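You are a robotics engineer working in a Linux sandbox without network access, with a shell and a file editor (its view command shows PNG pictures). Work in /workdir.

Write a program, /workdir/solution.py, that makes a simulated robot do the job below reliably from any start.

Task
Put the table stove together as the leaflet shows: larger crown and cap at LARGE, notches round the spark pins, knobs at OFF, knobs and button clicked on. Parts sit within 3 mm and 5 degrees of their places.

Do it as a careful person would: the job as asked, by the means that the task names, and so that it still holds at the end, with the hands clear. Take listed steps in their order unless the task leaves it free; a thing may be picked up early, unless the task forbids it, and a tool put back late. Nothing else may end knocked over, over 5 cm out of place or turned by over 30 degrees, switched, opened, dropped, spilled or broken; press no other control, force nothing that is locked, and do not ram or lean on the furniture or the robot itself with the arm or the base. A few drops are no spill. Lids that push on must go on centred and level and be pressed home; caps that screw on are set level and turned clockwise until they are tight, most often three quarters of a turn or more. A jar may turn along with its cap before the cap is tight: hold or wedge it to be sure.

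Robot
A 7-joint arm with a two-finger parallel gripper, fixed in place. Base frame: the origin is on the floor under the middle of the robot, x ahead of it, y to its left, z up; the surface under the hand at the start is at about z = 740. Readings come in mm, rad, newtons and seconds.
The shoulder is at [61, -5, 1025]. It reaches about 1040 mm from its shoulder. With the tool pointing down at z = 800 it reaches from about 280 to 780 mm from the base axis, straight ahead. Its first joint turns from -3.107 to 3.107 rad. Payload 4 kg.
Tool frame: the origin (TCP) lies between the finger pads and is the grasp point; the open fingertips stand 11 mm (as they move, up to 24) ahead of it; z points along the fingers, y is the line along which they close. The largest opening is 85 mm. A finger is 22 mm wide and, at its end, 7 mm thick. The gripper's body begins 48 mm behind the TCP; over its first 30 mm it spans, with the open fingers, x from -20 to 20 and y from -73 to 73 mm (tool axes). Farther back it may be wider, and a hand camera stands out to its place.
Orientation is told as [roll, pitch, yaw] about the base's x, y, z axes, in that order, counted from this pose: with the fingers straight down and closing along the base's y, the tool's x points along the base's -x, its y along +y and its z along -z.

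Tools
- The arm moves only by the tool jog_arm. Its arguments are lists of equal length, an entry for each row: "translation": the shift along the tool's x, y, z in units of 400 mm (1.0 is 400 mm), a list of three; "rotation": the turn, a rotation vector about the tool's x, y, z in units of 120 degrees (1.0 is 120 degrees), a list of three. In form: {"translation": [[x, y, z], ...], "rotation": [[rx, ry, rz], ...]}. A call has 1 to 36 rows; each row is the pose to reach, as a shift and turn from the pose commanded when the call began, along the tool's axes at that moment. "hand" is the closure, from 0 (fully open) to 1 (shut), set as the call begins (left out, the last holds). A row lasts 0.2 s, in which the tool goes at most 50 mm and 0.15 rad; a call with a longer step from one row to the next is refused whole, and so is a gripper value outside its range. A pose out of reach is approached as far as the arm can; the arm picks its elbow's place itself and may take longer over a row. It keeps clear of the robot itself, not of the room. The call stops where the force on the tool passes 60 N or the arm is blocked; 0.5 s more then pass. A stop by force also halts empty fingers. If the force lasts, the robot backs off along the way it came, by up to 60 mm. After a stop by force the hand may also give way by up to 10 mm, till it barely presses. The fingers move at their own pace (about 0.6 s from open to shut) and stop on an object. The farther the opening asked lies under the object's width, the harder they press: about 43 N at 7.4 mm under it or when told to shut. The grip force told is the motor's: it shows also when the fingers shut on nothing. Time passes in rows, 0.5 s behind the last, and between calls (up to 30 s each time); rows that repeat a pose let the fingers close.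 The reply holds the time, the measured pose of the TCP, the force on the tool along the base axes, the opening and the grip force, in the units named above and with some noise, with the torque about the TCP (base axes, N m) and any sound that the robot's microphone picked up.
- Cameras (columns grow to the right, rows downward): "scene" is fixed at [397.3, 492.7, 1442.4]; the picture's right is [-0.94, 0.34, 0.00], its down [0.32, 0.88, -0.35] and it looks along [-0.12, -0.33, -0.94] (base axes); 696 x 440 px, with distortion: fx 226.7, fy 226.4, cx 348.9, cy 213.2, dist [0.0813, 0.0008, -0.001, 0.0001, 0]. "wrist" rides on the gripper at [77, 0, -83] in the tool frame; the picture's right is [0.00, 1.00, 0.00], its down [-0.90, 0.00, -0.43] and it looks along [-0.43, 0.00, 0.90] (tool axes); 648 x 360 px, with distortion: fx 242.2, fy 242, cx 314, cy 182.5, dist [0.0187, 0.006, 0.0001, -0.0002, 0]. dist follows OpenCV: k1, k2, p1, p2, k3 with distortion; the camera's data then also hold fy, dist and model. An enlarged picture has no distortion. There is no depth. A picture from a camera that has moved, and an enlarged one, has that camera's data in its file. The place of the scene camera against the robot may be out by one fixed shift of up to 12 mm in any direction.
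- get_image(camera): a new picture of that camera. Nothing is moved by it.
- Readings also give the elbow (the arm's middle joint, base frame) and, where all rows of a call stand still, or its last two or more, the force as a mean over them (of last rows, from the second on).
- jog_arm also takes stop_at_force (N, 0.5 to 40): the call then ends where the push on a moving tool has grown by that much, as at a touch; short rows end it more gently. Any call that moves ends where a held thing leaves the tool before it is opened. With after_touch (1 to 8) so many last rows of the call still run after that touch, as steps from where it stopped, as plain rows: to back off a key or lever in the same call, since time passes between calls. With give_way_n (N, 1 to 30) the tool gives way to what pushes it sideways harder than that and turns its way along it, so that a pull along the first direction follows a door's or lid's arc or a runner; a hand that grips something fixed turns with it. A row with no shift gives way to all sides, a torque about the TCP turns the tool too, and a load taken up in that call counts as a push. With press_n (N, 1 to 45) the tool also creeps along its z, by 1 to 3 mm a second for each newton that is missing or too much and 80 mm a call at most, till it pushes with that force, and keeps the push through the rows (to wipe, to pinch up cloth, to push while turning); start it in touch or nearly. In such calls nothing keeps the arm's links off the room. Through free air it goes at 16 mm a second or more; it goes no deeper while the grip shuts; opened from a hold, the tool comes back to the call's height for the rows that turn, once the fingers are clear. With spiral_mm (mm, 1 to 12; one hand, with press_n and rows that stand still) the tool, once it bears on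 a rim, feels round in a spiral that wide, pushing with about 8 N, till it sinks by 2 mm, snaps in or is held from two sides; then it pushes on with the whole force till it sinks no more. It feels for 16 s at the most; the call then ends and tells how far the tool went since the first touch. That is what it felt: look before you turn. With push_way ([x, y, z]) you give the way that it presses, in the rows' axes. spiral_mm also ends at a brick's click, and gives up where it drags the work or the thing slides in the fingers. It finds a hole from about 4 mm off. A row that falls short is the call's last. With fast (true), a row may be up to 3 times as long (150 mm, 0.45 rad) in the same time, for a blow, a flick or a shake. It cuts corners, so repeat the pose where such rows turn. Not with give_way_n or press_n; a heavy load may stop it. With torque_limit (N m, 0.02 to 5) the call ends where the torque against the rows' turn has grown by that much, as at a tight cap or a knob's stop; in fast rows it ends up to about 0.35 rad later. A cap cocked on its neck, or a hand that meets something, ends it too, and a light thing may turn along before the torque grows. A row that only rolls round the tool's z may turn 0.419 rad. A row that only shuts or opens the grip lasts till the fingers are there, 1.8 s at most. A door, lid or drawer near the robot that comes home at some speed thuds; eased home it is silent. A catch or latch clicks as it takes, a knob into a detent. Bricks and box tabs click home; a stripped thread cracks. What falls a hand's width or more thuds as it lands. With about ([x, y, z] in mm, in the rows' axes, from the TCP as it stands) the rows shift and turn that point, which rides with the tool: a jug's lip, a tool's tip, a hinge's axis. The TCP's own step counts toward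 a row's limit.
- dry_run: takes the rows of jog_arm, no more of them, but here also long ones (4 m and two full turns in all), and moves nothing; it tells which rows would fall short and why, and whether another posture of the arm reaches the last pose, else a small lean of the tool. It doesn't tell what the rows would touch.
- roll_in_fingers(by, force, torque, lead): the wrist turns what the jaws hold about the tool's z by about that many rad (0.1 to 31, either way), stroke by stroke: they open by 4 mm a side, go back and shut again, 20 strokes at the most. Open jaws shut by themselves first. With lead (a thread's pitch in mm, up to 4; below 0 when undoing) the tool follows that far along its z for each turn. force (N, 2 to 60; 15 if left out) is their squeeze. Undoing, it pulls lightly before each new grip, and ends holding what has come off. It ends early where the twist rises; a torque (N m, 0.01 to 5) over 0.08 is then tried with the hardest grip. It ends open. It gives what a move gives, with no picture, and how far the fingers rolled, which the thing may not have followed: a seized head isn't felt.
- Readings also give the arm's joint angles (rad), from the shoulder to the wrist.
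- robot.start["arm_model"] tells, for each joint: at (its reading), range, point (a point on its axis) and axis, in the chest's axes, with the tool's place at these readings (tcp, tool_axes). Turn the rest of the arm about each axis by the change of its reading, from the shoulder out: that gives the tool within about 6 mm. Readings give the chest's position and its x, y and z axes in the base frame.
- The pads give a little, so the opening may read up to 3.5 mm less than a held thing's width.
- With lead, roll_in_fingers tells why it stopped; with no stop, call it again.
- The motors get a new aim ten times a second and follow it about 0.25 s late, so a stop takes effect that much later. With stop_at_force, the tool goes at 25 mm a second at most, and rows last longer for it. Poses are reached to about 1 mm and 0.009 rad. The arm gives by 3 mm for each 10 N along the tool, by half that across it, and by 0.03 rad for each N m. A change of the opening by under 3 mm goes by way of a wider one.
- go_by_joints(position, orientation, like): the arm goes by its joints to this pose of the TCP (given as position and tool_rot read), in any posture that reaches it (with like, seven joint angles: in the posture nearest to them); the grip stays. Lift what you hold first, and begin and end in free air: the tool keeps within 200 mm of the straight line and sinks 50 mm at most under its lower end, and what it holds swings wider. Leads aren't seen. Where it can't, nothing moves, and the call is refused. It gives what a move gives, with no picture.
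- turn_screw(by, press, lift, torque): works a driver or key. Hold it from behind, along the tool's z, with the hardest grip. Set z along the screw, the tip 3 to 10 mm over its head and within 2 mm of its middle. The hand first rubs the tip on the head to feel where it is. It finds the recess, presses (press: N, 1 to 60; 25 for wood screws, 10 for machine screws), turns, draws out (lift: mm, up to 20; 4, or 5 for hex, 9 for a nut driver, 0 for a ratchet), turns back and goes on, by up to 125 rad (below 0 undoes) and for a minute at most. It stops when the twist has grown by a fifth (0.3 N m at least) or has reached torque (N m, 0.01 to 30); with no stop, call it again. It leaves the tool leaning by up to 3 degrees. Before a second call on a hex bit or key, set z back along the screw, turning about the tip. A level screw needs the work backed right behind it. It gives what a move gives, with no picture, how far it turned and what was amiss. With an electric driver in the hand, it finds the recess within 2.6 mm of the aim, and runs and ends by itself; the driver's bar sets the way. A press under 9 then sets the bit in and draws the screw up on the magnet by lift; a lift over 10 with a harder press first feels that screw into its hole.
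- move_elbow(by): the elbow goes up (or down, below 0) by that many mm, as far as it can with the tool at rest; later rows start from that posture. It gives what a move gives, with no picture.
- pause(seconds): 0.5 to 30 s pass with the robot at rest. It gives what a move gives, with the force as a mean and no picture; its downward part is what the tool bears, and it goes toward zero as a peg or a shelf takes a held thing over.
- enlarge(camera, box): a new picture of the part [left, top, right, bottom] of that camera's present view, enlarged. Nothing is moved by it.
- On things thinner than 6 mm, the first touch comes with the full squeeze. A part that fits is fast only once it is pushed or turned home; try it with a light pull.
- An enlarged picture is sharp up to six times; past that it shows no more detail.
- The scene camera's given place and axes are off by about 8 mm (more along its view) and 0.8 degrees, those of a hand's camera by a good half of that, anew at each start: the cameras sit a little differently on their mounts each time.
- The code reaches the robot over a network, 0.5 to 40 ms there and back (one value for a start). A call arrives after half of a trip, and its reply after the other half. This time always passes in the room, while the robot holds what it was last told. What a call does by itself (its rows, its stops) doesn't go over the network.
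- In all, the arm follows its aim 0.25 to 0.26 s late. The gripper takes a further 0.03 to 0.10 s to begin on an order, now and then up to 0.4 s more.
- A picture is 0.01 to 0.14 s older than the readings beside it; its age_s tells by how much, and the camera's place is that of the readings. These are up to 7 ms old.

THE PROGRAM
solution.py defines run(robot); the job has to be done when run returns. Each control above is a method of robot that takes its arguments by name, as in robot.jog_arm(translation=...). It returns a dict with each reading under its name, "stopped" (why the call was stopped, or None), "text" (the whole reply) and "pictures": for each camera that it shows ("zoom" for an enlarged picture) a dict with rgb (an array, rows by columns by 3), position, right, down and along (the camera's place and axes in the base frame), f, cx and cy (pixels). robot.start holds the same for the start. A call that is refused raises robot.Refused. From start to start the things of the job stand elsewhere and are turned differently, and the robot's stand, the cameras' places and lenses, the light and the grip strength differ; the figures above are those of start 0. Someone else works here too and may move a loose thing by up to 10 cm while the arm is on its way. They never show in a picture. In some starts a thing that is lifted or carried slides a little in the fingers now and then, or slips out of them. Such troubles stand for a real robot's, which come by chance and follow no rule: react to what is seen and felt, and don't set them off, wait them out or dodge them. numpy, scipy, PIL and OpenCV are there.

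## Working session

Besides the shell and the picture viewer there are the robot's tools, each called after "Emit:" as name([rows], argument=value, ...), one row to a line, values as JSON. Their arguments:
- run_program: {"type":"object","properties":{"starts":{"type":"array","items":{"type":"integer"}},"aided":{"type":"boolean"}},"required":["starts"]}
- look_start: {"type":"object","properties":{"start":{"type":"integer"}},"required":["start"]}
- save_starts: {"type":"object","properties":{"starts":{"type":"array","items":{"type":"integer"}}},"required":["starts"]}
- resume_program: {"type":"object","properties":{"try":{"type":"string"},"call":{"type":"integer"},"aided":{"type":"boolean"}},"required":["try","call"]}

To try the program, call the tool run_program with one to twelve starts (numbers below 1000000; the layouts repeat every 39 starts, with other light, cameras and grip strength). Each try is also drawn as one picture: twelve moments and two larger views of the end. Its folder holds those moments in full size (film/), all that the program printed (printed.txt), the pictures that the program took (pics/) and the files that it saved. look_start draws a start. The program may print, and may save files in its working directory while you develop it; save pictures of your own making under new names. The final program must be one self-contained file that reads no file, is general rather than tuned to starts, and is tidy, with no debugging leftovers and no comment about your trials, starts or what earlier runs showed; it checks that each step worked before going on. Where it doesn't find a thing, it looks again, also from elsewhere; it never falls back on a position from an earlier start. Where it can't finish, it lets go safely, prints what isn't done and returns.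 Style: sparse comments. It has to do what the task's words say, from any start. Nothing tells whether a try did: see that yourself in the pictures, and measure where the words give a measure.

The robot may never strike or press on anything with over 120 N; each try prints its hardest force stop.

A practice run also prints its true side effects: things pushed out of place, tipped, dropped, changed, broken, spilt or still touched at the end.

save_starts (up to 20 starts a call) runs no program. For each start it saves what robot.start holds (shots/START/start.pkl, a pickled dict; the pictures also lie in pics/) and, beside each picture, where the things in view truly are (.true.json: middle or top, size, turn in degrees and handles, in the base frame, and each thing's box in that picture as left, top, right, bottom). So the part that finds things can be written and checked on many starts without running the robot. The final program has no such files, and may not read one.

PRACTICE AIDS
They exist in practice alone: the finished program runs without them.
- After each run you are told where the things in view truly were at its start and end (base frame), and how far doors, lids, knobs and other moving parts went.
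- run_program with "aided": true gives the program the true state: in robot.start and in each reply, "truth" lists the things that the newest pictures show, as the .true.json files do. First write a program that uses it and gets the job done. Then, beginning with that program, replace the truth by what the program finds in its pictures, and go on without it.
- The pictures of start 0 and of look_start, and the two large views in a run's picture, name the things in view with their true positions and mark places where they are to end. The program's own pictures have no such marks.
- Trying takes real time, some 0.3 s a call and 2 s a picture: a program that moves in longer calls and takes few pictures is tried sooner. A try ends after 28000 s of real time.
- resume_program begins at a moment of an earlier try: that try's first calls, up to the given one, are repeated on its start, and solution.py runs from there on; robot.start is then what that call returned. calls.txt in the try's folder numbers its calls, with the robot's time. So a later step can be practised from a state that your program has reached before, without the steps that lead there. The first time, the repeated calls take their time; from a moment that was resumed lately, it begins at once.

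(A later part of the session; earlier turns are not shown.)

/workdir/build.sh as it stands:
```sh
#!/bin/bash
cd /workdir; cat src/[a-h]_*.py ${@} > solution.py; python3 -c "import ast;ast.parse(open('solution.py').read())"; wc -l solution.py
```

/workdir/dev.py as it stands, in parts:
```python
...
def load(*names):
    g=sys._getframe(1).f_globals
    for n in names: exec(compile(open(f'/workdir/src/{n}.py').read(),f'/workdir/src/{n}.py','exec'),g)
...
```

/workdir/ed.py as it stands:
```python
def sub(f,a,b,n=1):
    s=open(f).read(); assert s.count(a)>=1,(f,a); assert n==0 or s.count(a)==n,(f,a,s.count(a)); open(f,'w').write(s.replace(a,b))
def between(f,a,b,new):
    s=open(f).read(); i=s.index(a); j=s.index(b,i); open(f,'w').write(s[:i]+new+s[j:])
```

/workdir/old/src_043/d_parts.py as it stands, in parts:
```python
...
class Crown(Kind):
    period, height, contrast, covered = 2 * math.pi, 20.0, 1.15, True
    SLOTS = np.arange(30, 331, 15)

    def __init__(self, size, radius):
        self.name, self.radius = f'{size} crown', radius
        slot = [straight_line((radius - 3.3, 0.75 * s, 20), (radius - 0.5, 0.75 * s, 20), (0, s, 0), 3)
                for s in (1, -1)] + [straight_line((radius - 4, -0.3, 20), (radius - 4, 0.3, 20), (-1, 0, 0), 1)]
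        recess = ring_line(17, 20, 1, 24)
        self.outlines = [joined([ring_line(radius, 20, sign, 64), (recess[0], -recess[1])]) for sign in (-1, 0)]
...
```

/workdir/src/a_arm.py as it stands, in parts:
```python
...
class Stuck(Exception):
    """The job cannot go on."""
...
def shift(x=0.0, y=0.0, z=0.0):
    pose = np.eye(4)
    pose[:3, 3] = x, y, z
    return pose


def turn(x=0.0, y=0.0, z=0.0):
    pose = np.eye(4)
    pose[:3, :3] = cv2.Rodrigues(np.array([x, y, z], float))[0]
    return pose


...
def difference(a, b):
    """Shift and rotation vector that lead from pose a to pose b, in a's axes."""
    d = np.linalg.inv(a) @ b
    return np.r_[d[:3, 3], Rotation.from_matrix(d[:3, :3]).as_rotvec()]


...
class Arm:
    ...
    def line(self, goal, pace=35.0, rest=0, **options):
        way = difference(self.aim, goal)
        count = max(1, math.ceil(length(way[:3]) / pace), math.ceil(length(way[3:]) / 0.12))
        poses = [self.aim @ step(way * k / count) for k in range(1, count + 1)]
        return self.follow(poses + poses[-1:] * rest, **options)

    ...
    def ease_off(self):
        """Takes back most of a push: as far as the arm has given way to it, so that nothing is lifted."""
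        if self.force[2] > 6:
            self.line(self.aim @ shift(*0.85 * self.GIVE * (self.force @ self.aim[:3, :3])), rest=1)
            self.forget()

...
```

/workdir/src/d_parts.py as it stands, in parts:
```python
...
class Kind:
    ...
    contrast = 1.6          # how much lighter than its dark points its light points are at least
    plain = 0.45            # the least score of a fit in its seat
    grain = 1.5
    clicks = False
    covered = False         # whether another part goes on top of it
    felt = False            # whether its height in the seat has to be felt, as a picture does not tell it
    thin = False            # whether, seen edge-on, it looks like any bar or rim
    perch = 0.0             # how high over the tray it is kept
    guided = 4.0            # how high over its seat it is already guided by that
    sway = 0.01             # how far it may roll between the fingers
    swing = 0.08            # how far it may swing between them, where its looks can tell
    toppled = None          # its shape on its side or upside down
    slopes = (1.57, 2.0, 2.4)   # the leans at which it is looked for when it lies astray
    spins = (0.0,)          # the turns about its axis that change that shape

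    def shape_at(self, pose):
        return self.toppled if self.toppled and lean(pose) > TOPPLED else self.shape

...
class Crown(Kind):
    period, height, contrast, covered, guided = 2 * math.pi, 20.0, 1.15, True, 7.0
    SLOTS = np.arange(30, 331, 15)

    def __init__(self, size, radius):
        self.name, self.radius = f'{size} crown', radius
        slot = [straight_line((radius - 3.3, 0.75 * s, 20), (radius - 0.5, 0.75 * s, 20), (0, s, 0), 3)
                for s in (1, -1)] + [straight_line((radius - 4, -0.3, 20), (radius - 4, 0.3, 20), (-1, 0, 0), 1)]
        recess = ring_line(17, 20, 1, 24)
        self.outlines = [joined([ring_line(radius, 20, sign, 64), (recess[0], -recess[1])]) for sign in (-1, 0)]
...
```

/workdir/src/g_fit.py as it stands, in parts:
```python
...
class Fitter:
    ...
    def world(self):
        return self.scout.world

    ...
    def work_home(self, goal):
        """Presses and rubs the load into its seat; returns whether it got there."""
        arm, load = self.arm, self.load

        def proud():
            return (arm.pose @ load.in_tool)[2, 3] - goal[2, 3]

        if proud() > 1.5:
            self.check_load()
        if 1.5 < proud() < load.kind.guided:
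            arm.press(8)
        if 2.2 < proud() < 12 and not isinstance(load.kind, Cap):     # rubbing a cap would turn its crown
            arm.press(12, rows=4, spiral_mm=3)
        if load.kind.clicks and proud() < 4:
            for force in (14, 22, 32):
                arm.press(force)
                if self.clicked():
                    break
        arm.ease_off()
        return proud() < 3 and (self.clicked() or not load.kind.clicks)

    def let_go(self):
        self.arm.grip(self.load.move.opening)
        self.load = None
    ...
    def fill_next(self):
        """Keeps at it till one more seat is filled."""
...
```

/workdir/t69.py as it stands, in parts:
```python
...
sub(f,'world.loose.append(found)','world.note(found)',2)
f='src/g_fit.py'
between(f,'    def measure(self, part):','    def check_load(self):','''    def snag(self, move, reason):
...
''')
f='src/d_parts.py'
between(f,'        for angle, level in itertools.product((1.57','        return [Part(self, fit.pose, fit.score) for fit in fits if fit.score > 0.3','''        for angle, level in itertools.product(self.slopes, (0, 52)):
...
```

```bash
cd /workdir && awk '/^ *35[0-9] /{p=1} /^ *381 /{p=0} p' runs/045_start185/log.txt | cut -c1-260 | awk '!/check_load/ || !seen[$1]++'; echo; awk '/^ *17[0-9] /{p=1} /^ *200 /{p=0} p' runs/045_start187/log.txt | cut -c1-260 | awk '!/check_load/ || !seen[$1]++'
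```

```text
  350 jog {'translation': 2} [587.6  37.8 818.4] [ 0.12  0.76  0.1   1.52 -0.09  0.87 -2.53] [ 1.2 -0.7  0.3] 68.8 0.1 
  351 jog {'translation': 9, 'stop_at_force': 4} [587.4  37.6 772.4] [ 0.12  0.83  0.08  1.55 -0.09  0.77 -2.54] [ 0.  -1.   0.6] 68.8 0.0 
  352 jog {'translation': 4, 'hand': 0.4882352941176471} [587.5  37.4 772.7] [ 0.12  0.83  0.08  1.55 -0.09  0.77 -2.54] [ 0.3 -0.4  0. ] 57.8 44.6 
353 pick<fill large crown score 0.94 sight 0.79 swell 0.2 [-0.2  1.2 -0.1  0.5 -0.1 -0.2] [587.3  36.6 744. ] lean 0.5 TRUE d=[ 0.3 -0.3 -0. ] yaw 0 tilt 1
353 pick<fill large crown score 0.94 sight 0.79 swell 0.2 [-0.  0. -0.  0. -0. -0.] [587.3  36.6 744. ] lean 0.5 TRUE d=[ 0.3 -0.3 -0. ] yaw 0 tilt 1
353 pick<fill large crown score 0.94 sight 0.79 swell 0.2 [-0.  0. -0.  0. -0. -0.] [587.3  36.6 744. ] lean 0.5 TRUE d=[ 0.3 -0.3 -0. ] yaw 0 tilt 1
353 pick<fill large crown score 0.94 sight 0.79 swell 0.2 [-0.  0. -0.  0. -0. -0.] [587.3  36.6 744. ] lean 0.5 TRUE d=[ 0.3 -0.3 -0. ] yaw 0 tilt 1
  354 jog {'translation': 3} [587.6  36.1 803.4] [ 0.12  0.78  0.09  1.53 -0.09  0.84 -2.53] [ 0.   0.  -0.5] 57.8 44.6 
low way [61, 61, 61, 61, 61, 61, 61, 61, 65, 65, 65, 69, 69, 69, 71, 25, 28, 28, 28, 28, 31, 40, 40, 40, 40, 40, 40, 40, 40, 40, 40, 40, 40, 37, 28, 28, 28, 28, 28, 28, 28, 28, 28, 34, 40, 40, 40, 40, 40, 42] gap 27.0
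  355 jog {'translation': 2} [587.9  37.5 834. ] [ 0.13  0.73  0.1   1.51 -0.09  0.9  -2.54] [ 0.6  0.2 -0.1] 57.8 45.1 
  356 jog {'translation': 18} [432.5 268.4 865. ] [ 0.33  0.61 -0.46  1.72  0.34  0.9  -1.4 ] [-0.5 -0.5 -1.3] 56.9 44.5 
  357 jog {'translation': 15} [313.3 447.2 867.7] [ 0.6   0.83 -0.84  1.5   0.67  1.12 -0.45] [0.  0.3 0. ] 56.0 45.1 
  358 jog {'translation': 2} [313.6 446.  866. ] [ 0.59  0.83 -0.84  1.51  0.67  1.11 -0.46] [-0.6 -0.3  0. ] 56.0 44.5 
359 check_load<g large crown score 0.89 sight 0.74 swell 0.2 [ 0.  -0.1 -0.3 -0.1  0.   6.1] [313.6 446.2 836.8] lean 0.1 TRUE d=[-0.4  0.2 -0.2] yaw 15 tilt 0
slide large crown [-0.   0.  -0.3  0.1  0.   6. ] 56.0
  360 jog {'translation': 2} [314.3 446.7 862.4] [ 0.61  0.82 -0.81  1.51  0.65  1.1  -0.54] [ 0.  -0.2 -1.2] 56.0 45.3 
  361 jog {'translation': 11, 'stop_at_force': 6} [314.5 445.9 838. ] [ 0.62  0.85 -0.78  1.54  0.67  1.04 -0.56] [ 1.5 -0.7  0.4] 56.0 44.8 stopped in row 10: the force on the tool changed by as much 
down large crown [-0.2  1.   5.7  0.1  0.1  0.2] True [ 1.5 -0.7  0.4]
362 check_load<g large crown score 0.91 sight 0.74 swell 0.2 [ 0.  0.  0. -0.  0.  0.] [314.7 446.2 808.8] lean 0.1 TRUE d=[-0.3  0.1 -0.2] yaw 15 tilt 0
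slide large crown [-0.  0.  0.  0. -0.  0.] 56.0
  363 jog {'translation': 8, 'press_n': 8} [314.3 446.  837.9] [ 0.62  0.85 -0.78  1.54  0.67  1.04 -0.56] [ 0.7 -1.3  7.8] 56.0 44.4 
  364 jog {'translation': 4, 'press_n': 12, 'spiral_mm': 3} [312.4 443.7 839.1] [ 0.61  0.83 -0.77  1.58  0.67  0.99 -0.56] [-0.7  0.3 -0.9] 56.0 45.0 stopped in row 4: it sank and bears again, or is held from t the tool went since the first touch: [-1.9, -2.2
home large crown False [ 2.2  0.9  6.9 -0.4  1.4  0.5] []
  365 jog {'translation': 3} [311.7 444.  869.6] [ 0.6   0.79 -0.79  1.54  0.63  1.06 -0.53] [ 0.8 -0.6 -0.2] 56.0 44.8 
low way [44] gap 41.0
  366 jog {'translation': 2} [311.6 443.9 869. ] [ 0.6   0.79 -0.79  1.54  0.63  1.06 -0.53] [-0.8  0.5 -0.4] 56.0 45.3 
  367 jog {'translation': 2} [314.4 445.7 865.6] [ 0.62  0.81 -0.79  1.51  0.62  1.09 -0.53] [ 0.8  0.3 -1. ] 56.0 44.9 
  368 jog {'translation': 2} [314.  446.8 866.6] [ 0.62  0.81 -0.79  1.5   0.62  1.1  -0.53] [-0.4  0.1 -0.1] 56.0 44.3 
369 check_load<g large crown score 0.90 sight 0.74 swell 0.2 [-0.  0. -0. -0.  0.  0.] [314.3 446.9 837.6] lean 0.1 TRUE d=[ 0.3 -0.1 -0.4] yaw 15 tilt 0
slide large crown [-0.  0.  0.  0. -0.  0.] 56.0
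  370 jog {'translation': 2} [313.2 446.6 861.6] [ 0.62  0.81 -0.78  1.51  0.63  1.09 -0.53] [-1.  -0.9 -1. ] 56.0 44.3 
  371 jog {'translation': 11, 'stop_at_force': 6} [313.2 446.3 840.8] [ 0.63  0.84 -0.76  1.53  0.65  1.04 -0.55] [-0.4 -0.8  0.2] 56.0 44.6 stopped in row 10: the force on the tool changed by as much 
down large crown [ 0.5 -0.1  8.5  0.2  0.   0.1] True [-0.4 -0.8  0.2]
372 check_load<g large crown score 0.90 sight 0.74 swell 0.2 [ 0.  0.  0.  0.  0. -0.] [313.4 446.7 811.5] lean 0.0 TRUE d=[-0.6 -0.3 -0.5] yaw 15 tilt 0
slide large crown [-0.  0.  0.  0. -0.  0.] 56.0
  373 jog {'translation': 4, 'press_n': 12, 'spiral_mm': 3} [313.9 446.9 831.7] [ 0.64  0.85 -0.75  1.54  0.66  1.01 -0.49] [-0.7 -0.3 -0.3] 56.0 45.1 stopped in row 4: it sank and bears again, or is held from t the tool went since the first touch: [-0.7, 0.9,
home large crown True [-0.5 -0.1 -0.6  0.1  0.2  3.7] []
  374 jog {'translation': 4, 'hand': 0.1941176470588235} [313.9 446.9 831.7] [ 0.64  0.85 -0.75  1.54  0.66  1.01 -0.49] [0.2 0.  0.2] 69.3 0.0 
  375 jog {'translation': 4} [314.1 447.1 876.9] [ 0.62  0.79 -0.78  1.5   0.61  1.11 -0.45] [ 0.6  0.2 -0.5] 69.3 0.2 
376 looks_seated<is_seated large crown score 0.94 sight 1.00 swell 0.2 [-0.9  0.4 -0.4 -0.   0.1  3.7] [314.  447.6 802.6] lean 0.2 TRUE d=[-0.   0.6 -0.4] yaw 15 tilt 0
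>>> UNSEATED large crown
>>> Trying again: the large crown does not sit right.
  377 jog {'translation': 2} [313.7 447.5 896.9] [ 0.62  0.76 -0.8   1.47  0.58  1.15 -0.43] [ 0.1 -0.4  0.6] 69.3 0.0 
  378 jog {'translation': 5} [ 283.3  393.  1010.8] [ 0.37  0.41 -0.97  1.66  0.42  1.1  -0.38] [ 0.1  0.7 -0.9] 69.3 0.1 
>>> search large crown level
  380 jog {'translation': 4} [282.2 393.2 936.8] [ 0.44  0.5  -0.88  1.81  0.53  0.9  -0.48] [-0.4  0.5  0. ] 69.3 0.1 
  382 jog {'translation': 12} [311.5 450.  950.5] [ 0.76  0.87 -0.96  1.21  0.82  1.64  0.5 ] [-0.4 -0.6  0.4] 69.3 0.0 
  384 jog {'translation': 18} [315.7 446.9 950.8] [ 0.61  0.77 -0.64  1.2   0.18  1.41 -1.16] [ 0.7  0.3 -0.1] 69.3 0.0 
  385 jog {'translation': 2} [316.4 447.3 950.9] [ 0.6   0.76 -0.63  1.22  0.17  1.39 -1.19] [ 0.2  0.  -0.5] 69.3 0.0 
386 stray3 large crown score 0.98 sight 1.00 swell 0.1 [-0.  0.  0.  0.  0.  0.] [314.1 447.3 802.6] lean 0.1 TRUE d=[ 0.1  0.3 -0.4] yaw -0 tilt 0
  387 jog {'translation': 4, 'hand': 0.1941176470588235} [316.4 447.5 950.8] [ 0.6   0.76 -0.63  1.22  0.17  1.39 -1.19] [0.5 0.4 0.1] 69.3 0.1 
  388 jog {'translation': 10} [313.8 446.8 883. ] [ 0.62  0.77 -0.76  1.49  0.56  1.1  -0.57] [-0.3  0.  -0.4] 69.3 0.1 
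389 measure<approach large crown score 0.97 sight 1.00 swell 0.1 [ 0.2 -0.1  0.1  0.  -0.  -0. ] [313.9 447.3 802.7] lean 0.1 TRUE d=[-0.1  0.2 -0.3] yaw -0 tilt 0
389 measure<approach large crown score 0.97 sight 1.00 swell 0.1 [ 0. -0.  0.  0.  0. -0.] [313.9 447.3 802.7] lean 0.1 TRUE d=[-0.1  0.3 -0.3] yaw -0 tilt 0
  390 jog {'translation': 2} [313.8 447.4 876.7] [ 0.63  0.78 -0.75  1.5   0.57  1.09 -0.58] [-0.1  0.1  0.1] 69.3 0.1 
  391 jog {'translation': 9, 'stop_at_force': 4} [313.8 447.1 831.9] [ 0.65  0.83 -0.7   1.55  0.61  0.99 -0.61] [-0.8 -0.9  0. ] 69.3 0.0 
  392 jog {'translation': 4, 'hand': 0.4882352941176471} [314.  447.  832.3] [ 0.65  0.83 -0.7   1.55  0.61  0.99 -0.61] [ 0.  -0.1  0. ] 57.6 45.4 
393 pick<fill large crown score 0.93 sight 0.78 swell 0.2 [-0.2  0.9  0.1  0.4 -0.1  0.5] [313.8 447.3 802.9] lean 0.8 TRUE d=[-0.2  0.2 -0.1] yaw 0 tilt 1
393 pick<fill large crown score 0.93 sight 0.78 swell 0.2 [ 0.  0.  0.  0. -0. -0.] [313.7 447.3 802.9] lean 0.8 TRUE d=[-0.2  0.2 -0.1] yaw 0 tilt 1
393 pick<fill large crown score 0.94 sight 0.78 swell 0.2 [ 0.  0.  0.  0. -0. -0.] [313.8 447.4 802.9] lean 0.8 TRUE d=[-0.2  0.2 -0.1] yaw 0 tilt 1
393 pick<fill large crown score 0.93 sight 0.78 swell 0.2 [-0.  0.  0.  0. -0. -0.] [313.7 447.3 802.9] lean 0.8 TRUE d=[-0.2  0.2 -0.1] yaw 0 tilt 1
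  394 jog {'translation': 2} [313.3 447.9 862.6] [ 0.63  0.8  -0.75  1.51  0.59  1.06 -0.6 ] [ 0.2 -0.5 -1. ] 57.6 44.7 
low way [41, 41, 42, 42] gap 39.0
  395 jog {'translation': 2} [314.1 447.9 866.7] [ 0.63  0.79 -0.75  1.51  0.58  1.07 -0.59] [-0.3  0.2 -1.2] 57.6 44.7 
  396 jog {'translation': 3} [314.7 446.8 866.3] [ 0.62  0.81 -0.78  1.51  0.62  1.09 -0.43] [-0.6  0.  -1.1] 57.6 44.9 
  397 jog {'translation': 2} [314.7 446.8 866.5] [ 0.62  0.81 -0.78  1.51  0.62  1.09 -0.43] [ 0.6  0.2 -1.6] 57.6 44.5 
398 check_load<g large crown score 0.95 sight 0.79 swell 0.2 [ 0.  0.  0. -0. -0. -0.] [314.6 446.9 836.9] lean 0.2 TRUE d=[-0.3 -0.2 -0.1] yaw -0 tilt 0
slide large crown [-0.  0. -0. -0.  0. -0.] 57.6
  399 jog {'translation': 2} [314.7 447.2 862.6] [ 0.62  0.81 -0.78  1.51  0.62  1.08 -0.44] [ 0.4  0.5 -1.2] 57.6 44.7 
  400 jog {'translation': 11, 'stop_at_force': 6} [314.  446.9 832.1] [ 0.64  0.85 -0.74  1.54  0.65  1.01 -0.46] [-0.5  0.1 -0.3] 57.6 44.4 stopped in row 11: the force on the tool changed by as much 
down large crown [ 0.   0.1 -0.4  0.  -0.1 -0.2] True [-0.5  0.1 -0.3]
home large crown True [ 0.   0.1 -0.4  0.  -0.1 -0.2] []
  401 jog {'translation': 4, 'hand': 0.1941176470588235} [314.  446.9 832.1] [ 0.64  0.85 -0.74  1.54  0.65  1.01 -0.46] [-0.1 -0.4 -0.3] 68.7 0.1 
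  402 jog {'translation': 3} [314.3 447.3 877.3] [ 0.62  0.79 -0.78  1.5   0.6   1.11 -0.42] [ 0.1 -0.8  0. ] 68.7 0.1 
403 looks_seated<is_seated large crown score 0.99 sight 1.00 swell 0.2 [-0.1  0.5 -0.3 -0.   0.1 -0.2] [313.5 447.  802.7] lean 0.1 TRUE d=[-0.5 -0.  -0.3] yaw -0 tilt 0
seated large crown
  404 jog {'translation': 13} [616.4 205.3 874.6] [ 0.03  0.8  -0.6   1.4   0.55  0.94 -0.39] [ 0.1  0.  -0.6] 68.7 0.0 
405 recognise<examine small crown score 1.00 sight 1.00 swell 0.2 [ 0.2 -0.1  0.4 -0.3 -0.9  0. ] [673.3 225.2 743.8] lean 0.1 TRUE d=[ 0.3  0.2 -0.2] yaw 0 tilt 0
  406 jog {'translation': 4, 'hand': 0.28823529411764703} [616.3 205.5 874.6] [ 0.03  0.8  -0.6   1.4   0.55  0.94 -0.39] [ 0.8 -0.4  1.1] 60.6 0.0 
  407 jog {'translation': 11} [672.9 227.3 824.6] [ 0.09  1.14 -0.78  0.89  0.72  1.33  0.71] [0.3 0.2 0.3] 60.6 0.1 
408 measure<approach small crown score 0.95 sight 1.00 swell 0.2 [ 0.4 -0.1  0.3  0.   0.1  0. ] [673.1 224.8 744. ] lean 0.2 TRUE d=[ 0.1 -0.2  0. ] yaw 0 tilt 0
408 measure<approach small crown score 0.91 sight 1.00 swell 0.2 [ 0. -0. -0.  0.  0. -0.] [673.1 224.8 744. ] lean 0.2 TRUE d=[ 0.  -0.2  0. ] yaw 0 tilt 0
408 measure<approach small crown score 0.91 sight 1.00 swell 0.2 [ 0.2 -0.   0.   0.   0.  -0. ] [673.  224.7 743.8] lean 0.0 TRUE d=[ 0.  -0.3 -0.2] yaw 0 tilt 0
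  409 jog {'translation': 2} [673.1 224.8 819.5] [ 0.09  1.14 -0.78  0.9   0.72  1.31  0.71] [-0.3 -0.1  0.1] 60.6 0.1 
  410 jog {'translation': 9, 'stop_at_force': 4} [672.9 223.9 774.2] [ 0.09  1.19 -0.75  0.94  0.73  1.23  0.69] [ 0.4 -0.3 -0.5] 60.6 0.0 
  411 jog {'translation': 4, 'hand': 0.5823529411764705} [672.9 223.9 774.2] [ 0.09  1.19 -0.75  0.94  0.73  1.23  0.69] [0.3 0.  0.1] 48.5 44.4 
412 pick<fill small crown score 0.94 sight 0.74 swell 0.3 [ 0.4  0.9 -0.1 -0.5 -0.  -0. ] [673.3 224.8 743.7] lean 0.3 TRUE d=[ 0.2 -0.2 -0.3] yaw -0 tilt 0
412 pick<fill small crown score 0.94 sight 0.74 swell 0.3 [-0. -0. -0. -0. -0.  0.] [673.3 224.8 743.7] lean 0.4 TRUE d=[ 0.2 -0.2 -0.3] yaw -0 tilt 0
412 pick<fill small crown score 0.94 sight 0.74 swell 0.3 [-0. -0. -0. -0. -0.  0.] [673.3 224.8 743.7] lean 0.4 TRUE d=[ 0.2 -0.2 -0.3] yaw -0 tilt 0
412 pick<fill small crown score 0.94 sight 0.74 swell 0.3 [-0. -0. -0. -0. -0.  0.] [673.3 224.8 743.7] lean 0.3 TRUE d=[ 0.2 -0.2 -0.3] yaw -0 tilt 0
  413 jog {'translation': 2} [673.3 224.3 804.9] [ 0.08  1.16 -0.78  0.91  0.74  1.29  0.7 ] [-0.3  0.  -0.3] 48.5 44.6 
low way [61, 65, 65, 69, 19, 28, 30, 40, 40] gap 27.0
  414 jog {'translation': 2} [674. 224. 835.] [ 0.09  1.13 -0.79  0.88  0.72  1.35  0.71] [-0.2  0.1  0.5] 48.5 44.8 
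  415 jog {'translation': 2} [606.6 244.  841.9] [ 0.09  0.99 -0.75  1.17  0.66  1.22  0.35] [-0.4  0.4  0.8] 48.5 44.9 
  416 jog {'translation': 7, 'hand': 0.1352941176470588} [507.4 273.7 863.6] [ 0.14  0.81 -0.74  1.48  0.58  1.08 -0.11] [-0.4 -0.3 -0.1] 73.4 0.2 
  417 jog {'translation': 2} [506.9 273.5 889.4] [ 0.13  0.78 -0.75  1.45  0.56  1.13 -0.09] [ 0.6  0.3 -0.6] 73.4 0.1 
  418 jog {'translation': 4, 'hand': 1.0} [506.9 273.4 889.3] [ 0.13  0.78 -0.75  1.45  0.55  1.13 -0.09] [ 0.2 -0.5  0.3] 0.1 34.8 
>>> Trying again: DROP.
  419 jog {'translation': 2} [507.4 274.6 909.9] [ 0.13  0.75 -0.76  1.41  0.53  1.18 -0.07] [ 0.1  0.4 -0.2] 0.1 35.1 
  420 jog {'translation': 5} [ 453.8  242.5 1009.5] [-0.03  0.39 -0.82  1.64  0.36  1.08 -0.32] [ 0.   0.1 -0.6] 0.1 34.7 
424 recognise<examine large cap score 0.35 sight 1.00 swell -0.2 [0.2 0.4 1.  3.8 0.2 0.5] [640.8 206.4 754.3] lean 170.8 TRUE d=[32.1 47.  -1.2] yaw -0 tilt 0
425 recognise<examine small crown score 0.28 sight 1.00 swell 0.0 [-0.2  0.2 -0.4  0.2  0.2  0. ] [637.6 209.3 735.2] lean 0.1 TRUE d=[-0.3  0.3 -8.8] yaw -1 tilt 180
426 stray1 small crown score 0.79 sight 1.00 swell 0.0 [ 0.   0.  -0.   0.1 -0.  -0.1] [470.8 287.4 828.4] lean 167.3 TRUE d=[-169.3   78.9   64.7] yaw 133 tilt 180
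427 stray1 small crown score 0.82 sight 1.00 swell 0.0 [-0.  -0.  -0.1 -0.1 -0.  -0. ] [637.7 209.5 763.6] lean 179.3 TRUE d=[-0.4  0.5 -0.4] yaw 151 tilt 180
428 stray1 small crown score 0.49 sight 1.00 swell 0.0 [ 0.5 -0.5 -0.5 -0.1 -0.2  0.2] [338.3 423.8 825.9] lean 95.9 TRUE d=[ 17.  -16.5  11.9] yaw -172 tilt 0
429 stray1 small crown score 0.79 sight 1.00 swell 0.0 [ 0.  -0.   0.  -0.1 -0.1  0.1] [470.9 287.4 828.5] lean 167.1 TRUE d=[-169.3   78.9   64.7] yaw -89 tilt 180
430 stray1 small crown score 0.49 sight 1.00 swell 0.0 [ 0.9 -0.5 -1.   0.4 -0.2  0.4] [330.7 428.6 814.6] lean 96.2 TRUE d=[  9.7 -11.3   0.5] yaw -173 tilt 0
431 stray1 small crown score 0.44 sight 1.00 swell 0.0 [-0.   0.   0.   0.  -0.1  0.1] [326.  436.9 835.2] lean 86.8 TRUE d=[ 19.3 -17.   22.7] yaw -180 tilt 0
432 stray1 small crown score 0.50 sight 1.00 swell 0.0 [-0.  0.  0. -0.  0. -0.] [318.2 442.4 823.8] lean 83.3 TRUE d=[ 11.5 -11.4  11.9] yaw 176 tilt 0
433 stray1 small crown score 0.56 sight 1.00 swell 0.0 [ 0.   0.   0.  -0.   0.   0.1] [607.7 160.3 768.6] lean 174.3 TRUE d=[-31.  -48.    4.7] yaw 153 tilt 180
  434 jog {'translation': 6} [580.2 189.4 893.7] [-0.01  0.69 -0.6   1.53  0.5   0.9  -0.4 ] [ 0.8 -0.1  0.3] 0.1 35.6 
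  436 jog {'translation': 12} [637.9 209.4 907.8] [ 0.26  1.06 -0.67  0.75  0.76  1.67  0.75] [0.  0.7 0.3] 0.1 34.5 
  438 jog {'translation': 18} [637.6 207.5 907.5] [ 0.05  1.06 -0.62  0.73  0.27  1.59 -1.14] [-0.8 -0.4 -0.9] 0.1 35.0 
  439 jog {'translation': 2} [638.  209.1 907.8] [ 0.04  1.04 -0.61  0.76  0.26  1.55 -1.18] [ 0.2 -0.2 -0.2] 0.1 35.2 
440 stray3 small crown score 0.77 sight 1.00 swell 0.0 [ 0.   0.  -0.   0.   0.   0.1] [637.7 209.1 763.7] lean 179.3 TRUE d=[-0.2  0.2 -0.3] yaw 151 tilt 180
>>> search small crown stray
>>> DROP small crown from [239.  90.  17.] to [287.  88. -41.] tilt 180 call 440
  441 jog {'translation': 12} [579.6 188.5 894.3] [-0.11  0.75 -0.8   1.53  0.67  0.96 -0.52] [ 0.2  0.1 -0.3] 0.1 35.4 
  443 jog {'translation': 12} [639.1 209.6 908.3] [ 0.23  1.09 -0.83  0.73  0.89  1.72  0.71] [0.3 0.5 0.6] 0.1 35.2 
< truncated lines 120-732 >
...lation': 9} [347.3 224.1 866.7] [ 0.31  0.43 -0.46  2.03  0.28  0.74 -0.04] [0.5 0.9 0.2] 17.7 44.8 
  946 jog {'translation': 7, 'hand': 0.49411764705882355} [301.8 281.5 860.1] [ 0.51  0.46 -0.46  2.02  0.3   0.73 -0.21] [-0.3  0.9 -0.3] 43.4 0.2 
  947 jog {'translation': 2} [301.4 281.6 884.6] [ 0.49  0.41 -0.49  1.99  0.26  0.8  -0.18] [-0.1  1.2 -0.6] 43.4 0.0 
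  948 jog {'translation': 4, 'hand': 1.0} [301.5 281.6 884.8] [ 0.49  0.41 -0.49  1.99  0.26  0.8  -0.18] [ 0.3  0.3 -0.1] 0.0 36.1 
>>> Trying again: DROP.
  949 jog {'translation': 2} [301.  282.3 905. ] [ 0.47  0.38 -0.51  1.96  0.23  0.86 -0.15] [0.2 0.4 0.4] 0.0 35.5 
  950 jog {'translation': 5} [ 294.8  274.7 1018.1] [ 0.45  0.26 -0.52  1.7   0.12  1.29 -0.13] [-0.4 -0.3  0.5] 0.0 36.6 
952 stray1 spark button score 0.22 sight 1.00 swell 0.1 [ 0.  -0.1  0.  -0.6 -1.  -0.1] [296.2 277.9 812.7] lean 107.1 TRUE d=[-45.2  63.2   8.7] yaw 0 tilt 0
953 stray1 spark button score 1.00 sight 1.00 swell -0.5 [ 0.2 -0.  -1.3 -0.1  0.3  0.7] [346.2 205.9 775.4] lean 23.9 TRUE d=[  0.2  -9.6 -20.4] yaw 0 tilt 0
954 stray1 spark button score 0.23 sight 1.00 swell -0.0 [ 0.  -0.  -0.   0.6 -0.2 -0. ] [ 94.6 403.  765.5] lean 92.7 TRUE d=[-253.8  178.3  -36.8] yaw 0 tilt 0
955 stray1 spark button score 0.32 sight 1.00 swell -0.0 [ 0.  -0.   0.  -0.1  0.1  0. ] [163.7 388.  821.9] lean 70.3 TRUE d=[-187.9  165.5   22.2] yaw -0 tilt 0
  956 jog {'translation': 6} [303.4 174.6 893.3] [ 0.26  0.18 -0.4   2.26  0.13  0.62 -0.13] [-0.4  0.  -0.6] 0.0 36.3 
  958 jog {'translation': 12} [347.7 200.4 904.3] [ 0.38  0.47 -0.58  1.89  0.5   1.11  0.5 ] [ 0.   0.7 -0.1] 0.0 36.0 
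  960 jog {'translation': 18} [341.3 209.  904.6] [ 0.33  0.42 -0.18  1.88 -0.16  1.04 -0.77] [-0.1 -0.5 -0.2] 0.0 35.9 
  961 jog {'translation': 2} [341.4 208.8 904.4] [ 0.33  0.41 -0.15  1.9  -0.19  1.01 -0.84] [-0.2  0.8  0. ] 0.0 36.2 
962 stray3 spark button score 0.94 sight 1.00 swell -0.3 [-0.   0.  -0.  -0.   0.   0.1] [347.3 218.4 794.8] lean 0.1 TRUE d=[ 0.3  0.4 -0.4] yaw -0 tilt 0
>>> search spark button stray
>>> DROP spark button from [  74. -115.   44.] to [  78. -115.    7.] tilt 0 call 962
  963 jog {'translation': 12} [305.2 187.  913.7] [ 0.33  0.15 -0.36  2.2   0.08  0.71 -0.09] [-0.1  0.7  0.9] 0.0 36.0 
  965 jog {'translation': 12} [348.5 213.2 924.4] [ 0.46  0.43 -0.5   1.84  0.44  1.16  0.58] [-0.6  0.9 -1.2] 0.0 36.5 
  967 jog {'translation': 18} [342.8 220.7 924.7] [ 0.41  0.4  -0.09  1.83 -0.19  1.11 -0.75] [ 0.1 -0.9  0.1] 0.0 36.2 
  968 jog {'translation': 2} [342.7 220.7 925.6] [ 0.41  0.38 -0.08  1.85 -0.22  1.09 -0.81] [ 0.9  0.6 -0.9] 0.0 36.4 
969 stray3 spark button score 0.95 sight 1.00 swell -0.4 [ 0.  -0.  -0.  -0.1 -0.  -0. ] [347.2 218.4 795.3] lean 0.4 TRUE d=[0.2 0.4 0.1] yaw 0 tilt 0
  970 jog {'translation': 4, 'hand': 0.6470588235294117} [342.6 220.7 925.6] [ 0.41  0.38 -0.08  1.85 -0.22  1.09 -0.81] [-0.2  0.2  1. ] 30.0 0.2 
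  971 jog {'translation': 4} [342.9 220.8 873.7] [ 0.65  0.37 -0.01  2.05  0.01  0.73 -1.15] [0.8 0.1 0.2] 30.0 0.0 
972 measure<approach spark button score 0.93 sight 1.00 swell -0.3 [ 0.2 -0.  -0.4  0.1 -0.   0. ] [347.4 218.4 795. ] lean 0.3 TRUE d=[ 0.4  0.4 -0.2] yaw -0 tilt 0
972 measure<approach spark button score 0.88 sight 1.00 swell -0.2 [ 0. -0. -0.  0. -0.  0.] [347.4 218.4 795. ] lean 0.3 TRUE d=[ 0.5  0.4 -0.2] yaw -0 tilt 0
972 measure<approach spark button score 0.89 sight 1.00 swell -0.1 [-0.1  0.1 -0.   0.   0.  -0. ] [347.4 218.5 794.7] lean 0.0 TRUE d=[ 0.4  0.5 -0.5] yaw -0 tilt 0
  973 jog {'translation': 2} [342.8 221.  867.5] [ 0.66  0.38 -0.01  2.05  0.01  0.71 -1.15] [-0.6  0.5 -0.1] 30.0 0.0 
  974 jog {'translation': 9, 'stop_at_force': 4} [343.2 221.3 822.5] [ 0.66  0.48 -0.    2.1   0.    0.56 -1.15] [-0.1  0.1  0.1] 30.0 0.0 
  975 jog {'translation': 4, 'hand': 0.9411764705882353} [342.8 221.3 822.3] [ 0.67  0.47  0.    2.11  0.01  0.55 -1.16] [0.1 0.2 0.6] 17.5 44.8 
976 pick<fill spark button score 0.50 sight 0.53 swell -0.1 [-0.5  1.4  0.1 -0.3  0.   0. ] [347.6 218.9 795.1] lean 0.2 TRUE d=[ 0.6 -0.  -0.1] yaw -0 tilt 0
976 pick<fill spark button score 0.42 sight 0.65 swell -0.1 [-2.5  0.8 -3.   0.   0.   0. ] [345.7 220.8 792.1] lean 0.2 TRUE d=[-1.2  1.8 -3.1] yaw -0 tilt 0
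976 pick<fill spark button score 0.42 sight 0.65 swell -0.1 [-2.5  0.8 -3.   0.   0.   0. ] [345.7 220.8 792.1] lean 0.2 TRUE d=[-1.2  1.8 -3.1] yaw -0 tilt 0
976 pick<fill spark button score 0.50 sight 0.53 swell -0.1 [-0.1 -0.  -0.1 -0.3  0.   0. ] [347.5 219.  795. ] lean 0.5 TRUE d=[ 0.5  0.  -0.2] yaw -0 tilt 0
  977 jog {'translation': 2} [343.1 220.  852.5] [ 0.66  0.41  0.    2.08  0.01  0.65 -1.16] [-0.3  0.2  0. ] 17.5 44.8 
low way [45, 45, 44, 44, 44, 44, 41, 37, 33, 29, 31, 31, 31, 31, 31, 31, 31, 31, 34] gap 28.0
  978 jog {'translation': 2} [343.4 221.6 867.1] [ 0.66  0.38 -0.    2.06  0.    0.71 -1.15] [0.  0.1 0.3] 17.5 44.9 
  979 jog {'translation': 14} [296.2 275.3 859.6] [ 0.53  0.44 -0.43  2.05  0.27  0.7  -0.18] [0.  0.6 0. ] 17.5 44.2 
  980 jog {'translation': 2} [296.2 275.2 859.6] [ 0.53  0.44 -0.42  2.05  0.27  0.7  -0.19] [-0.2 -0.1  0.6] 17.5 45.1 
981 check_load<g spark button score 0.77 sight 0.54 swell -0.1 [-0.1 -0.  -0.1 -0.   0.   0. ] [298.8 279.5 832. ] lean 0.3 TRUE d=[-0.3 -0.5 -0.2] yaw 0 tilt 0
slide spark button [ 0.  0.  0.  0. -0.  0.] 17.5
  982 jog {'translation': 2} [295.5 275.6 854. ] [ 0.53  0.45 -0.42  2.06  0.27  0.68 -0.18] [ 0.1  0.5 -1.1] 17.5 45.1 
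  983 jog {'translation': 11, 'stop_at_force': 6} [295.9 275.9 826.4] [ 0.57  0.51 -0.38  2.09  0.31  0.6  -0.22] [-0.1  0.1  0.6] 17.5 44.7 stopped in row 11: the force on the tool changed by as much 
down spark button [ 0.6  0.7  1.2  0.1 -0.1  0.1] True [-0.1  0.1  0.6]
  984 jog {'translation': 8, 'press_n': 14} [295.4 275.5 825.1] [ 0.57  0.51 -0.38  2.09  0.32  0.59 -0.22] [-4.1 -2.3 13. ] 17.5 45.0 snap 
  985 jog {'translation': 2} [295.4 275.6 825.1] [ 0.57  0.51 -0.38  2.09  0.32  0.59 -0.22] [ 0.5 -1.2  5.3] 17.5 44.9 
home spark button True [ 0.3  1.1 -0.1  0.  -0.2  0.2] ['snap']
  986 jog {'translation': 4, 'hand': 0.6470588235294117} [295.4 275.6 825.2] [ 0.57  0.51 -0.38  2.09  0.32  0.59 -0.22] [ 0.2 -0.7 -0.1] 30.6 0.1 
  987 jog {'translation': 3} [297.4 276.2 868.3] [ 0.52  0.42 -0.44  2.04  0.25  0.73 -0.16] [0.1 0.7 0.4] 30.6 0.1 
988 looks_seated<is_seated spark button score 0.90 sight 1.00 swell -0.0 [-0.2 -0.4 -0.6  0.5  0.2 -0. ] [297.9 279.8 797.2] lean 0.5 TRUE d=[-0.2 -0.3 -1. ] yaw -0 tilt 0
seated spark button
  989 jog {'translation': 6} [282.4 395.2 951.9] [ 0.69  0.37 -0.5   1.79  0.26  0.86 -0.24] [-0.2  1.   0.2] 30.6 0.0 
touch at [313.1  447.25 854.83] [ 0. -0. -1.]
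  991 jog {'translation': 4, 'hand': 1.0} [282.5 395.  951.9] [ 0.69  0.37 -0.5   1.79  0.25  0.86 -0.24] [ 0.2  0.  -0.3] 0.0 36.1 
  992 jog {'translation': 4} [312.5 445.4 877.6] [ 0.8   0.69 -0.43  1.51  0.31  1.02 -0.26] [ 0.4 -0.4  0.4] 0.0 35.5 
  993 jog {'translation': 9, 'stop_at_force': 3} [312.7 446.8 854.7] [ 0.81  0.72 -0.41  1.53  0.33  0.96 -0.27] [0.1 0.3 0.5] 0.0 36.2 stopped in row 9: the force on the tool changed by as much a
  994 jog {'translation': 4, 'press_n': 4} [312.7 446.8 854.7] [ 0.81  0.72 -0.41  1.53  0.33  0.96 -0.27] [-0.9 -1.1  4.6] 0.0 35.2 
  995 jog {'translation': 3} [313.3 447.3 883. ] [ 0.8   0.68 -0.42  1.5   0.31  1.03 -0.26] [ 0.1 -0.6  0.2] 0.0 36.1 
felt large cap
seated large cap
  996 jog {'translation': 8} [417.  251.7 948.1] [ 0.34  0.32 -0.35  1.85  0.16  0.82 -0.14] [ 0.8 -0.2  0.8] 0.0 36.4 
touch at [466.05 289.12 854.83] [ 0. -0. -1.]
  998 jog {'translation': 4, 'hand': 1.0} [416.9 252.1 947.9] [ 0.34  0.32 -0.35  1.85  0.16  0.82 -0.15] [1.2 0.3 0. ] 0.0 36.0 
  999 jog {'translation': 4} [466.3 289.  879.5] [ 0.41  0.64 -0.32  1.56  0.23  0.98 -0.11] [-0.9  0.2  0.1] 0.0 36.1 
  1000 jog {'translation': 9, 'stop_at_force': 3} [465.2 289.  855. ] [ 0.42  0.67 -0.31  1.59  0.24  0.92 -0.12] [-0.3  0.4  0.8] 0.0 36.0 stopped in row 9: the force on the tool changed by as much a
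  1001 jog {'translation': 4, 'press_n': 4} [465.3 289.1 855. ] [ 0.42  0.67 -0.31  1.59  0.24  0.91 -0.12] [-1.3 -0.3  3.6] 0.0 35.2 
  1002 jog {'translation': 3} [465.2 288.7 882.1] [ 0.42  0.63 -0.32  1.56  0.22  0.98 -0.1 ] [ 0.6  0.2 -0.4] 0.0 36.1 
felt small cap
seated small cap
  1003 jog {'translation': 9} [ 281.   393.5 1019.4] [ 0.67  0.29 -0.51  1.66  0.18  1.06 -0.16] [ 0.4 -0.8 -0.1] 0.0 35.9 
1004 looks_seated<is_seated pan support score 0.85 sight 1.00 swell 0.1 [ 0.3  0.2  0.1  0.1 -0.  -0. ] [313.4 447.2 794.8] lean 0.1 TRUE d=[ 0.4  0.1 -0.1] yaw 0 tilt 0
seated pan support
  1005 jog {'translation': 7} [ 417.6  253.4 1018.3] [ 0.35  0.24 -0.33  1.7   0.1   1.04 -0.09] [ 0.6 -0.2 -0.6] 0.0 36.2 
1006 looks_seated<is_seated pan support score 0.88 sight 1.00 swell 0.2 [-0.2  0.1  0.1  0.   0.   0. ] [466.  289.3 794.8] lean 0.0 TRUE d=[ 0.   0.3 -0.1] yaw 0 tilt 0
seated pan support
  1007 jog {'translation': 9} [200.4 312.8 924.2] [ 0.68  0.23 -0.55  2.08  0.18  0.78 -0.19] [-0.1  0.3 -0.1] 0.0 36.1 
seated knob
  1009 jog {'translation': 7} [331.2 173.  926.3] [ 0.29  0.15 -0.31  2.15  0.07  0.76 -0.07] [0.3 0.  0.3] 0.0 36.8 
seated knob
  1011 jog {'translation': 4} [262.5 240.  916.7] [ 0.48  0.17 -0.44  2.17  0.12  0.73 -0.12] [-0.6 -0.4 -0.3] 0.0 36.4 
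1012 looks_seated<is_seated spark button score 1.00 sight 1.00 swell -0.0 [ 0.  -0.1 -0.  -0.6 -0.5  0. ] [298.3 279.8 797.7] lean 0.8 TRUE d=[ 0.3 -0.1 -0.5] yaw -0 tilt 0
seated spark button
  1013 jog {'translation': 6} [ 336.9  307.9 1052.3] [ 0.47  0.17 -0.43  1.68  0.09  1.14 -0.07] [-0.3  0.6  0.2] 0.0 36.5 
>>> The stove is put together.
cpu 403.013618687 calls 1013

  170 jog {'translation': 3} [187.2 648.9 799.3] [ 1.2   1.05 -0.42  1.02  0.41  1.06  0.14] [ 0.6 -0.1 -2.1] 59.1 33.1 
low way [61, 65, 74, 28, 43, 43, 43, 57] gap 26.0
  171 jog {'translation': 2} [188.8 648.9 833. ] [ 1.2   1.01 -0.43  0.99  0.4   1.12  0.16] [-0.6 -0.4 -1.6] 59.1 32.9 
  172 jog {'translation': 7} [313.1 511.5 878.9] [ 0.94  0.79 -0.35  1.27  0.28  1.13 -0.17] [-0.1  0.5 -1.8] 59.1 32.2 
  173 jog {'translation': 2} [312.4 511.3 877.8] [ 0.94  0.79 -0.35  1.27  0.28  1.13 -0.17] [ 0.4  0.2 -1.4] 59.1 33.1 
174 check_load<g large cap score 0.80 sight 0.78 swell -0.1 [-0.   0.1 -0.1  0.6 -0.  -0. ] [311.  510.4 852.7] lean 1.3 TRUE d=[-0.9 -0.6  0.3] yaw 0 tilt 5
slide large cap [ 0.  0.  0.  0. -0. -0.] 59.1
  175 jog {'translation': 2} [311.  510.9 873. ] [ 0.94  0.8  -0.35  1.28  0.28  1.11 -0.17] [ 1.   1.1 -1.7] 59.1 32.7 
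  176 jog {'translation': 11, 'stop_at_force': 6} [310.4 511.  847.8] [ 0.94  0.83 -0.34  1.31  0.29  1.05 -0.18] [-0.6 -0.4 -0.3] 58.6 32.8 stopped in row 11: the force on the tool changed by as much 
down large cap [-0.6 -0.1  4.5  0.2  0.3 -0.2] True [-0.6 -0.4 -0.3]
177 check_load<g large cap score 0.61 sight 0.75 swell -0.1 [ 1.6  0.3  2.1  0.   0.  -0. ] [309.7 511.8 825. ] lean 0.8 TRUE d=[-0.2  1.8  3.6] yaw -0 tilt 4
slide large cap [-0.6  1.5  2.1 -0.   0.  -0. ] 58.6
home large cap False [-1.2  1.4  6.7  0.2  0.3 -0.2] []
  178 jog {'translation': 3} [310.4 510.9 876.9] [ 0.94  0.79 -0.34  1.28  0.28  1.12 -0.17] [ 0.6  0.  -1.5] 58.6 32.6 
low way [60] gap 76.0
  179 jog {'translation': 2} [310.3 510.7 876.5] [ 0.94  0.79 -0.34  1.28  0.28  1.12 -0.17] [-1.1  0.2 -0.9] 58.6 32.8 
  180 jog {'translation': 2} [310.4 509.4 875.3] [ 0.95  0.79 -0.34  1.28  0.29  1.12 -0.18] [-0.3  0.5 -1.2] 58.6 33.0 
  181 jog {'translation': 2} [310.5 509.4 875.2] [ 0.95  0.79 -0.34  1.28  0.29  1.12 -0.18] [ 0.2 -0.1 -0.8] 58.6 33.0 
182 check_load<g large cap score 0.77 sight 0.78 swell -0.1 [-1.5 -0.1 -3.6 -0.4 -0.  -0. ] [309.  508.2 848.4] lean 0.2 TRUE d=[-2.  -0.8 -0. ] yaw 0 tilt 5
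slide large cap [ 0.4 -1.5 -3.6  0.1 -0.4  0. ] 58.6
  183 jog {'translation': 2} [311.2 511.2 875.1] [ 0.94  0.8  -0.35  1.26  0.28  1.13 -0.16] [ 0.4  0.5 -1.7] 58.6 33.0 
  184 jog {'translation': 11, 'stop_at_force': 6} [311.2 510.5 848. ] [ 0.94  0.83 -0.34  1.31  0.29  1.05 -0.17] [-0.9  0.1 -0.4] 58.6 32.6 stopped in row 11: the force on the tool changed by as much 
down large cap [ 0.2  0.   3.3  0.3 -0.1  0.5] True [-0.9  0.1 -0.4]
185 check_load<g large cap score 0.67 sight 0.75 swell -0.1 [ 1.2 -0.1  3.1 -0.1  0.  -0. ] [310.4 510.5 824.3] lean 0.4 TRUE d=[-0.6  0.5  2.9] yaw 0 tilt 4
slide large cap [-0.2  1.2  3.1 -0.1  0.3 -0. ] 58.6
home large cap False [-0.1  1.2  6.4  0.2  0.2  0.5] []
  186 jog {'translation': 2} [310.8 511.1 878.8] [ 0.94  0.79 -0.34  1.27  0.28  1.13 -0.16] [-0.4 -0.5 -1.1] 58.6 33.2 
low way [60] gap 78.0
  187 jog {'translation': 2} [310.7 510.7 879. ] [ 0.94  0.79 -0.34  1.27  0.28  1.13 -0.16] [-0.3 -0.1 -0.7] 58.6 32.9 
  188 jog {'translation': 2} [311.2 509.2 877.3] [ 0.94  0.79 -0.34  1.27  0.27  1.13 -0.16] [ 0.5  0.1 -1.2] 58.6 32.5 
  189 jog {'translation': 2} [310.4 509.3 875.4] [ 0.94  0.79 -0.34  1.28  0.28  1.12 -0.17] [ 0.5 -0.1 -1.8] 58.6 32.9 
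190 check_load<g large cap score 0.76 sight 0.78 swell -0.1 [-1.4  0.1 -3.4 -0.1 -0.  -0. ] [308.8 507.9 848.4] lean 0.1 TRUE d=[-1.2 -0.1 -0. ] yaw -0 tilt 4
slide large cap [ 0.2 -1.4 -3.4  0.  -0.   0. ] 58.6
  191 jog {'translation': 2} [311.2 510.7 874.5] [ 0.94  0.8  -0.34  1.27  0.28  1.12 -0.17] [-0.1  0.  -1.9] 58.6 32.4 
  192 jog {'translation': 11, 'stop_at_force': 6} [311.3 510.6 848.1] [ 0.95  0.82 -0.33  1.31  0.29  1.05 -0.18] [ 0.1 -0.4 -0.5] 58.6 32.5 stopped in row 11: the force on the tool changed by as much 
down large cap [ 0.2  0.   3.1  0.3  0.  -0.2] True [ 0.1 -0.4 -0.5]
193 check_load<g large cap score 0.61 sight 0.74 swell -0.1 [ 1.7 -0.   4.1 -0.1  0.   0. ] [310.7 511.4 824.9] lean 0.4 TRUE d=[-0.3  1.4  4.5] yaw -0 tilt 4
slide large cap [-0.3  1.7  4.1  0.  -0.1  0. ] 58.6
home large cap False [-0.1  1.7  7.2  0.4 -0.  -0.2] []
>>> Trying again: the large cap does not go home.
  194 jog {'translation': 3} [311.1 510.3 878.3] [ 0.94  0.79 -0.34  1.27  0.27  1.13 -0.17] [-0.5  0.6 -1.8] 58.6 33.3 
low way [61, 43, 43, 43, 40, 28, 36, 43, 43, 43, 43, 43, 43, 40, 28, 70, 65, 65, 61, 61, 61, 61, 61, 61, 61, 61] gap 26.0
  195 jog {'translation': 2} [311.  510.2 877.8] [ 0.94  0.79 -0.34  1.27  0.28  1.13 -0.17] [-0.5  0.2 -2.2] 58.6 32.7 
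  196 jog {'translation': 13} [567.5 159.3 827. ] [ 0.24  0.76 -0.11  1.49  0.11  0.91 -0.14] [ 0.2  0.  -0.9] 58.6 33.1 
  197 jog {'translation': 6} [644.7  43.9 827.5] [ 0.06  0.86 -0.04  1.26  0.06  1.02 -0.11] [-0.2 -0.1 -0.8] 58.6 32.7 
  198 jog {'translation': 2} [645.4  45.7 804.5] [ 0.06  0.89 -0.04  1.27  0.06  0.99 -0.11] [ 0.3  0.5 -1.3] 58.6 32.9 
199 check_load<g large cap score 0.50 sight 0.75 swell -0.1 [ 2.  -0.1 -0.8 -0.4  0.   0. ] [646.9  46.1 781. ] lean 0.4 TRUE d=[1.9 1.1 3.6] yaw 0 tilt 4
slide large cap [ 0.5 -1.  -5.1 -4.4 -1.6 -0. ] 58.6
```

```bash
cd /workdir && python3 - <<'E'
from ed import *
sub('src/d_parts.py','''    guided = 4.0            # how high over its seat it is already guided by that
''','')
sub('src/d_parts.py','''contrast, covered, guided = 2 * math.pi, 20.0, 1.15, True, 7.0''','''contrast, covered = 2 * math.pi, 20.0, 1.15, True''')
sub('src/g_fit.py','''< load.kind.guided:''','''< 4:''')
sub('src/g_fit.py','''        arm.ease_off()
        return proud()''','''        arm.ease_off()
        askew = difference(goal, arm.pose @ load.in_tool)[5]
        if isinstance(load.kind, Crown) and abs(askew) > 0.02:        # rubbing may turn the hand
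            arm.line(arm.aim @ load.in_tool @ turn(z=-askew) @ load.tool, rest=1, stop_at_force=6)
        return proud()''')
E
cat > src/x_rub.py <<'E'

class Rubber(Fitter):
    def bring(self, goal):
        if isinstance(self.load.kind, Crown):
            goal = shift(2.3, 0.8) @ goal
        super().bring(goal)
    def assemble(self):
        while len(self.world.filled) < 4: self.fill_next()
        raise Stuck('done')
Fitter = Rubber
E
./build.sh src/x_dev.py src/x_rub.py
```

```text
2093 solution.py
```

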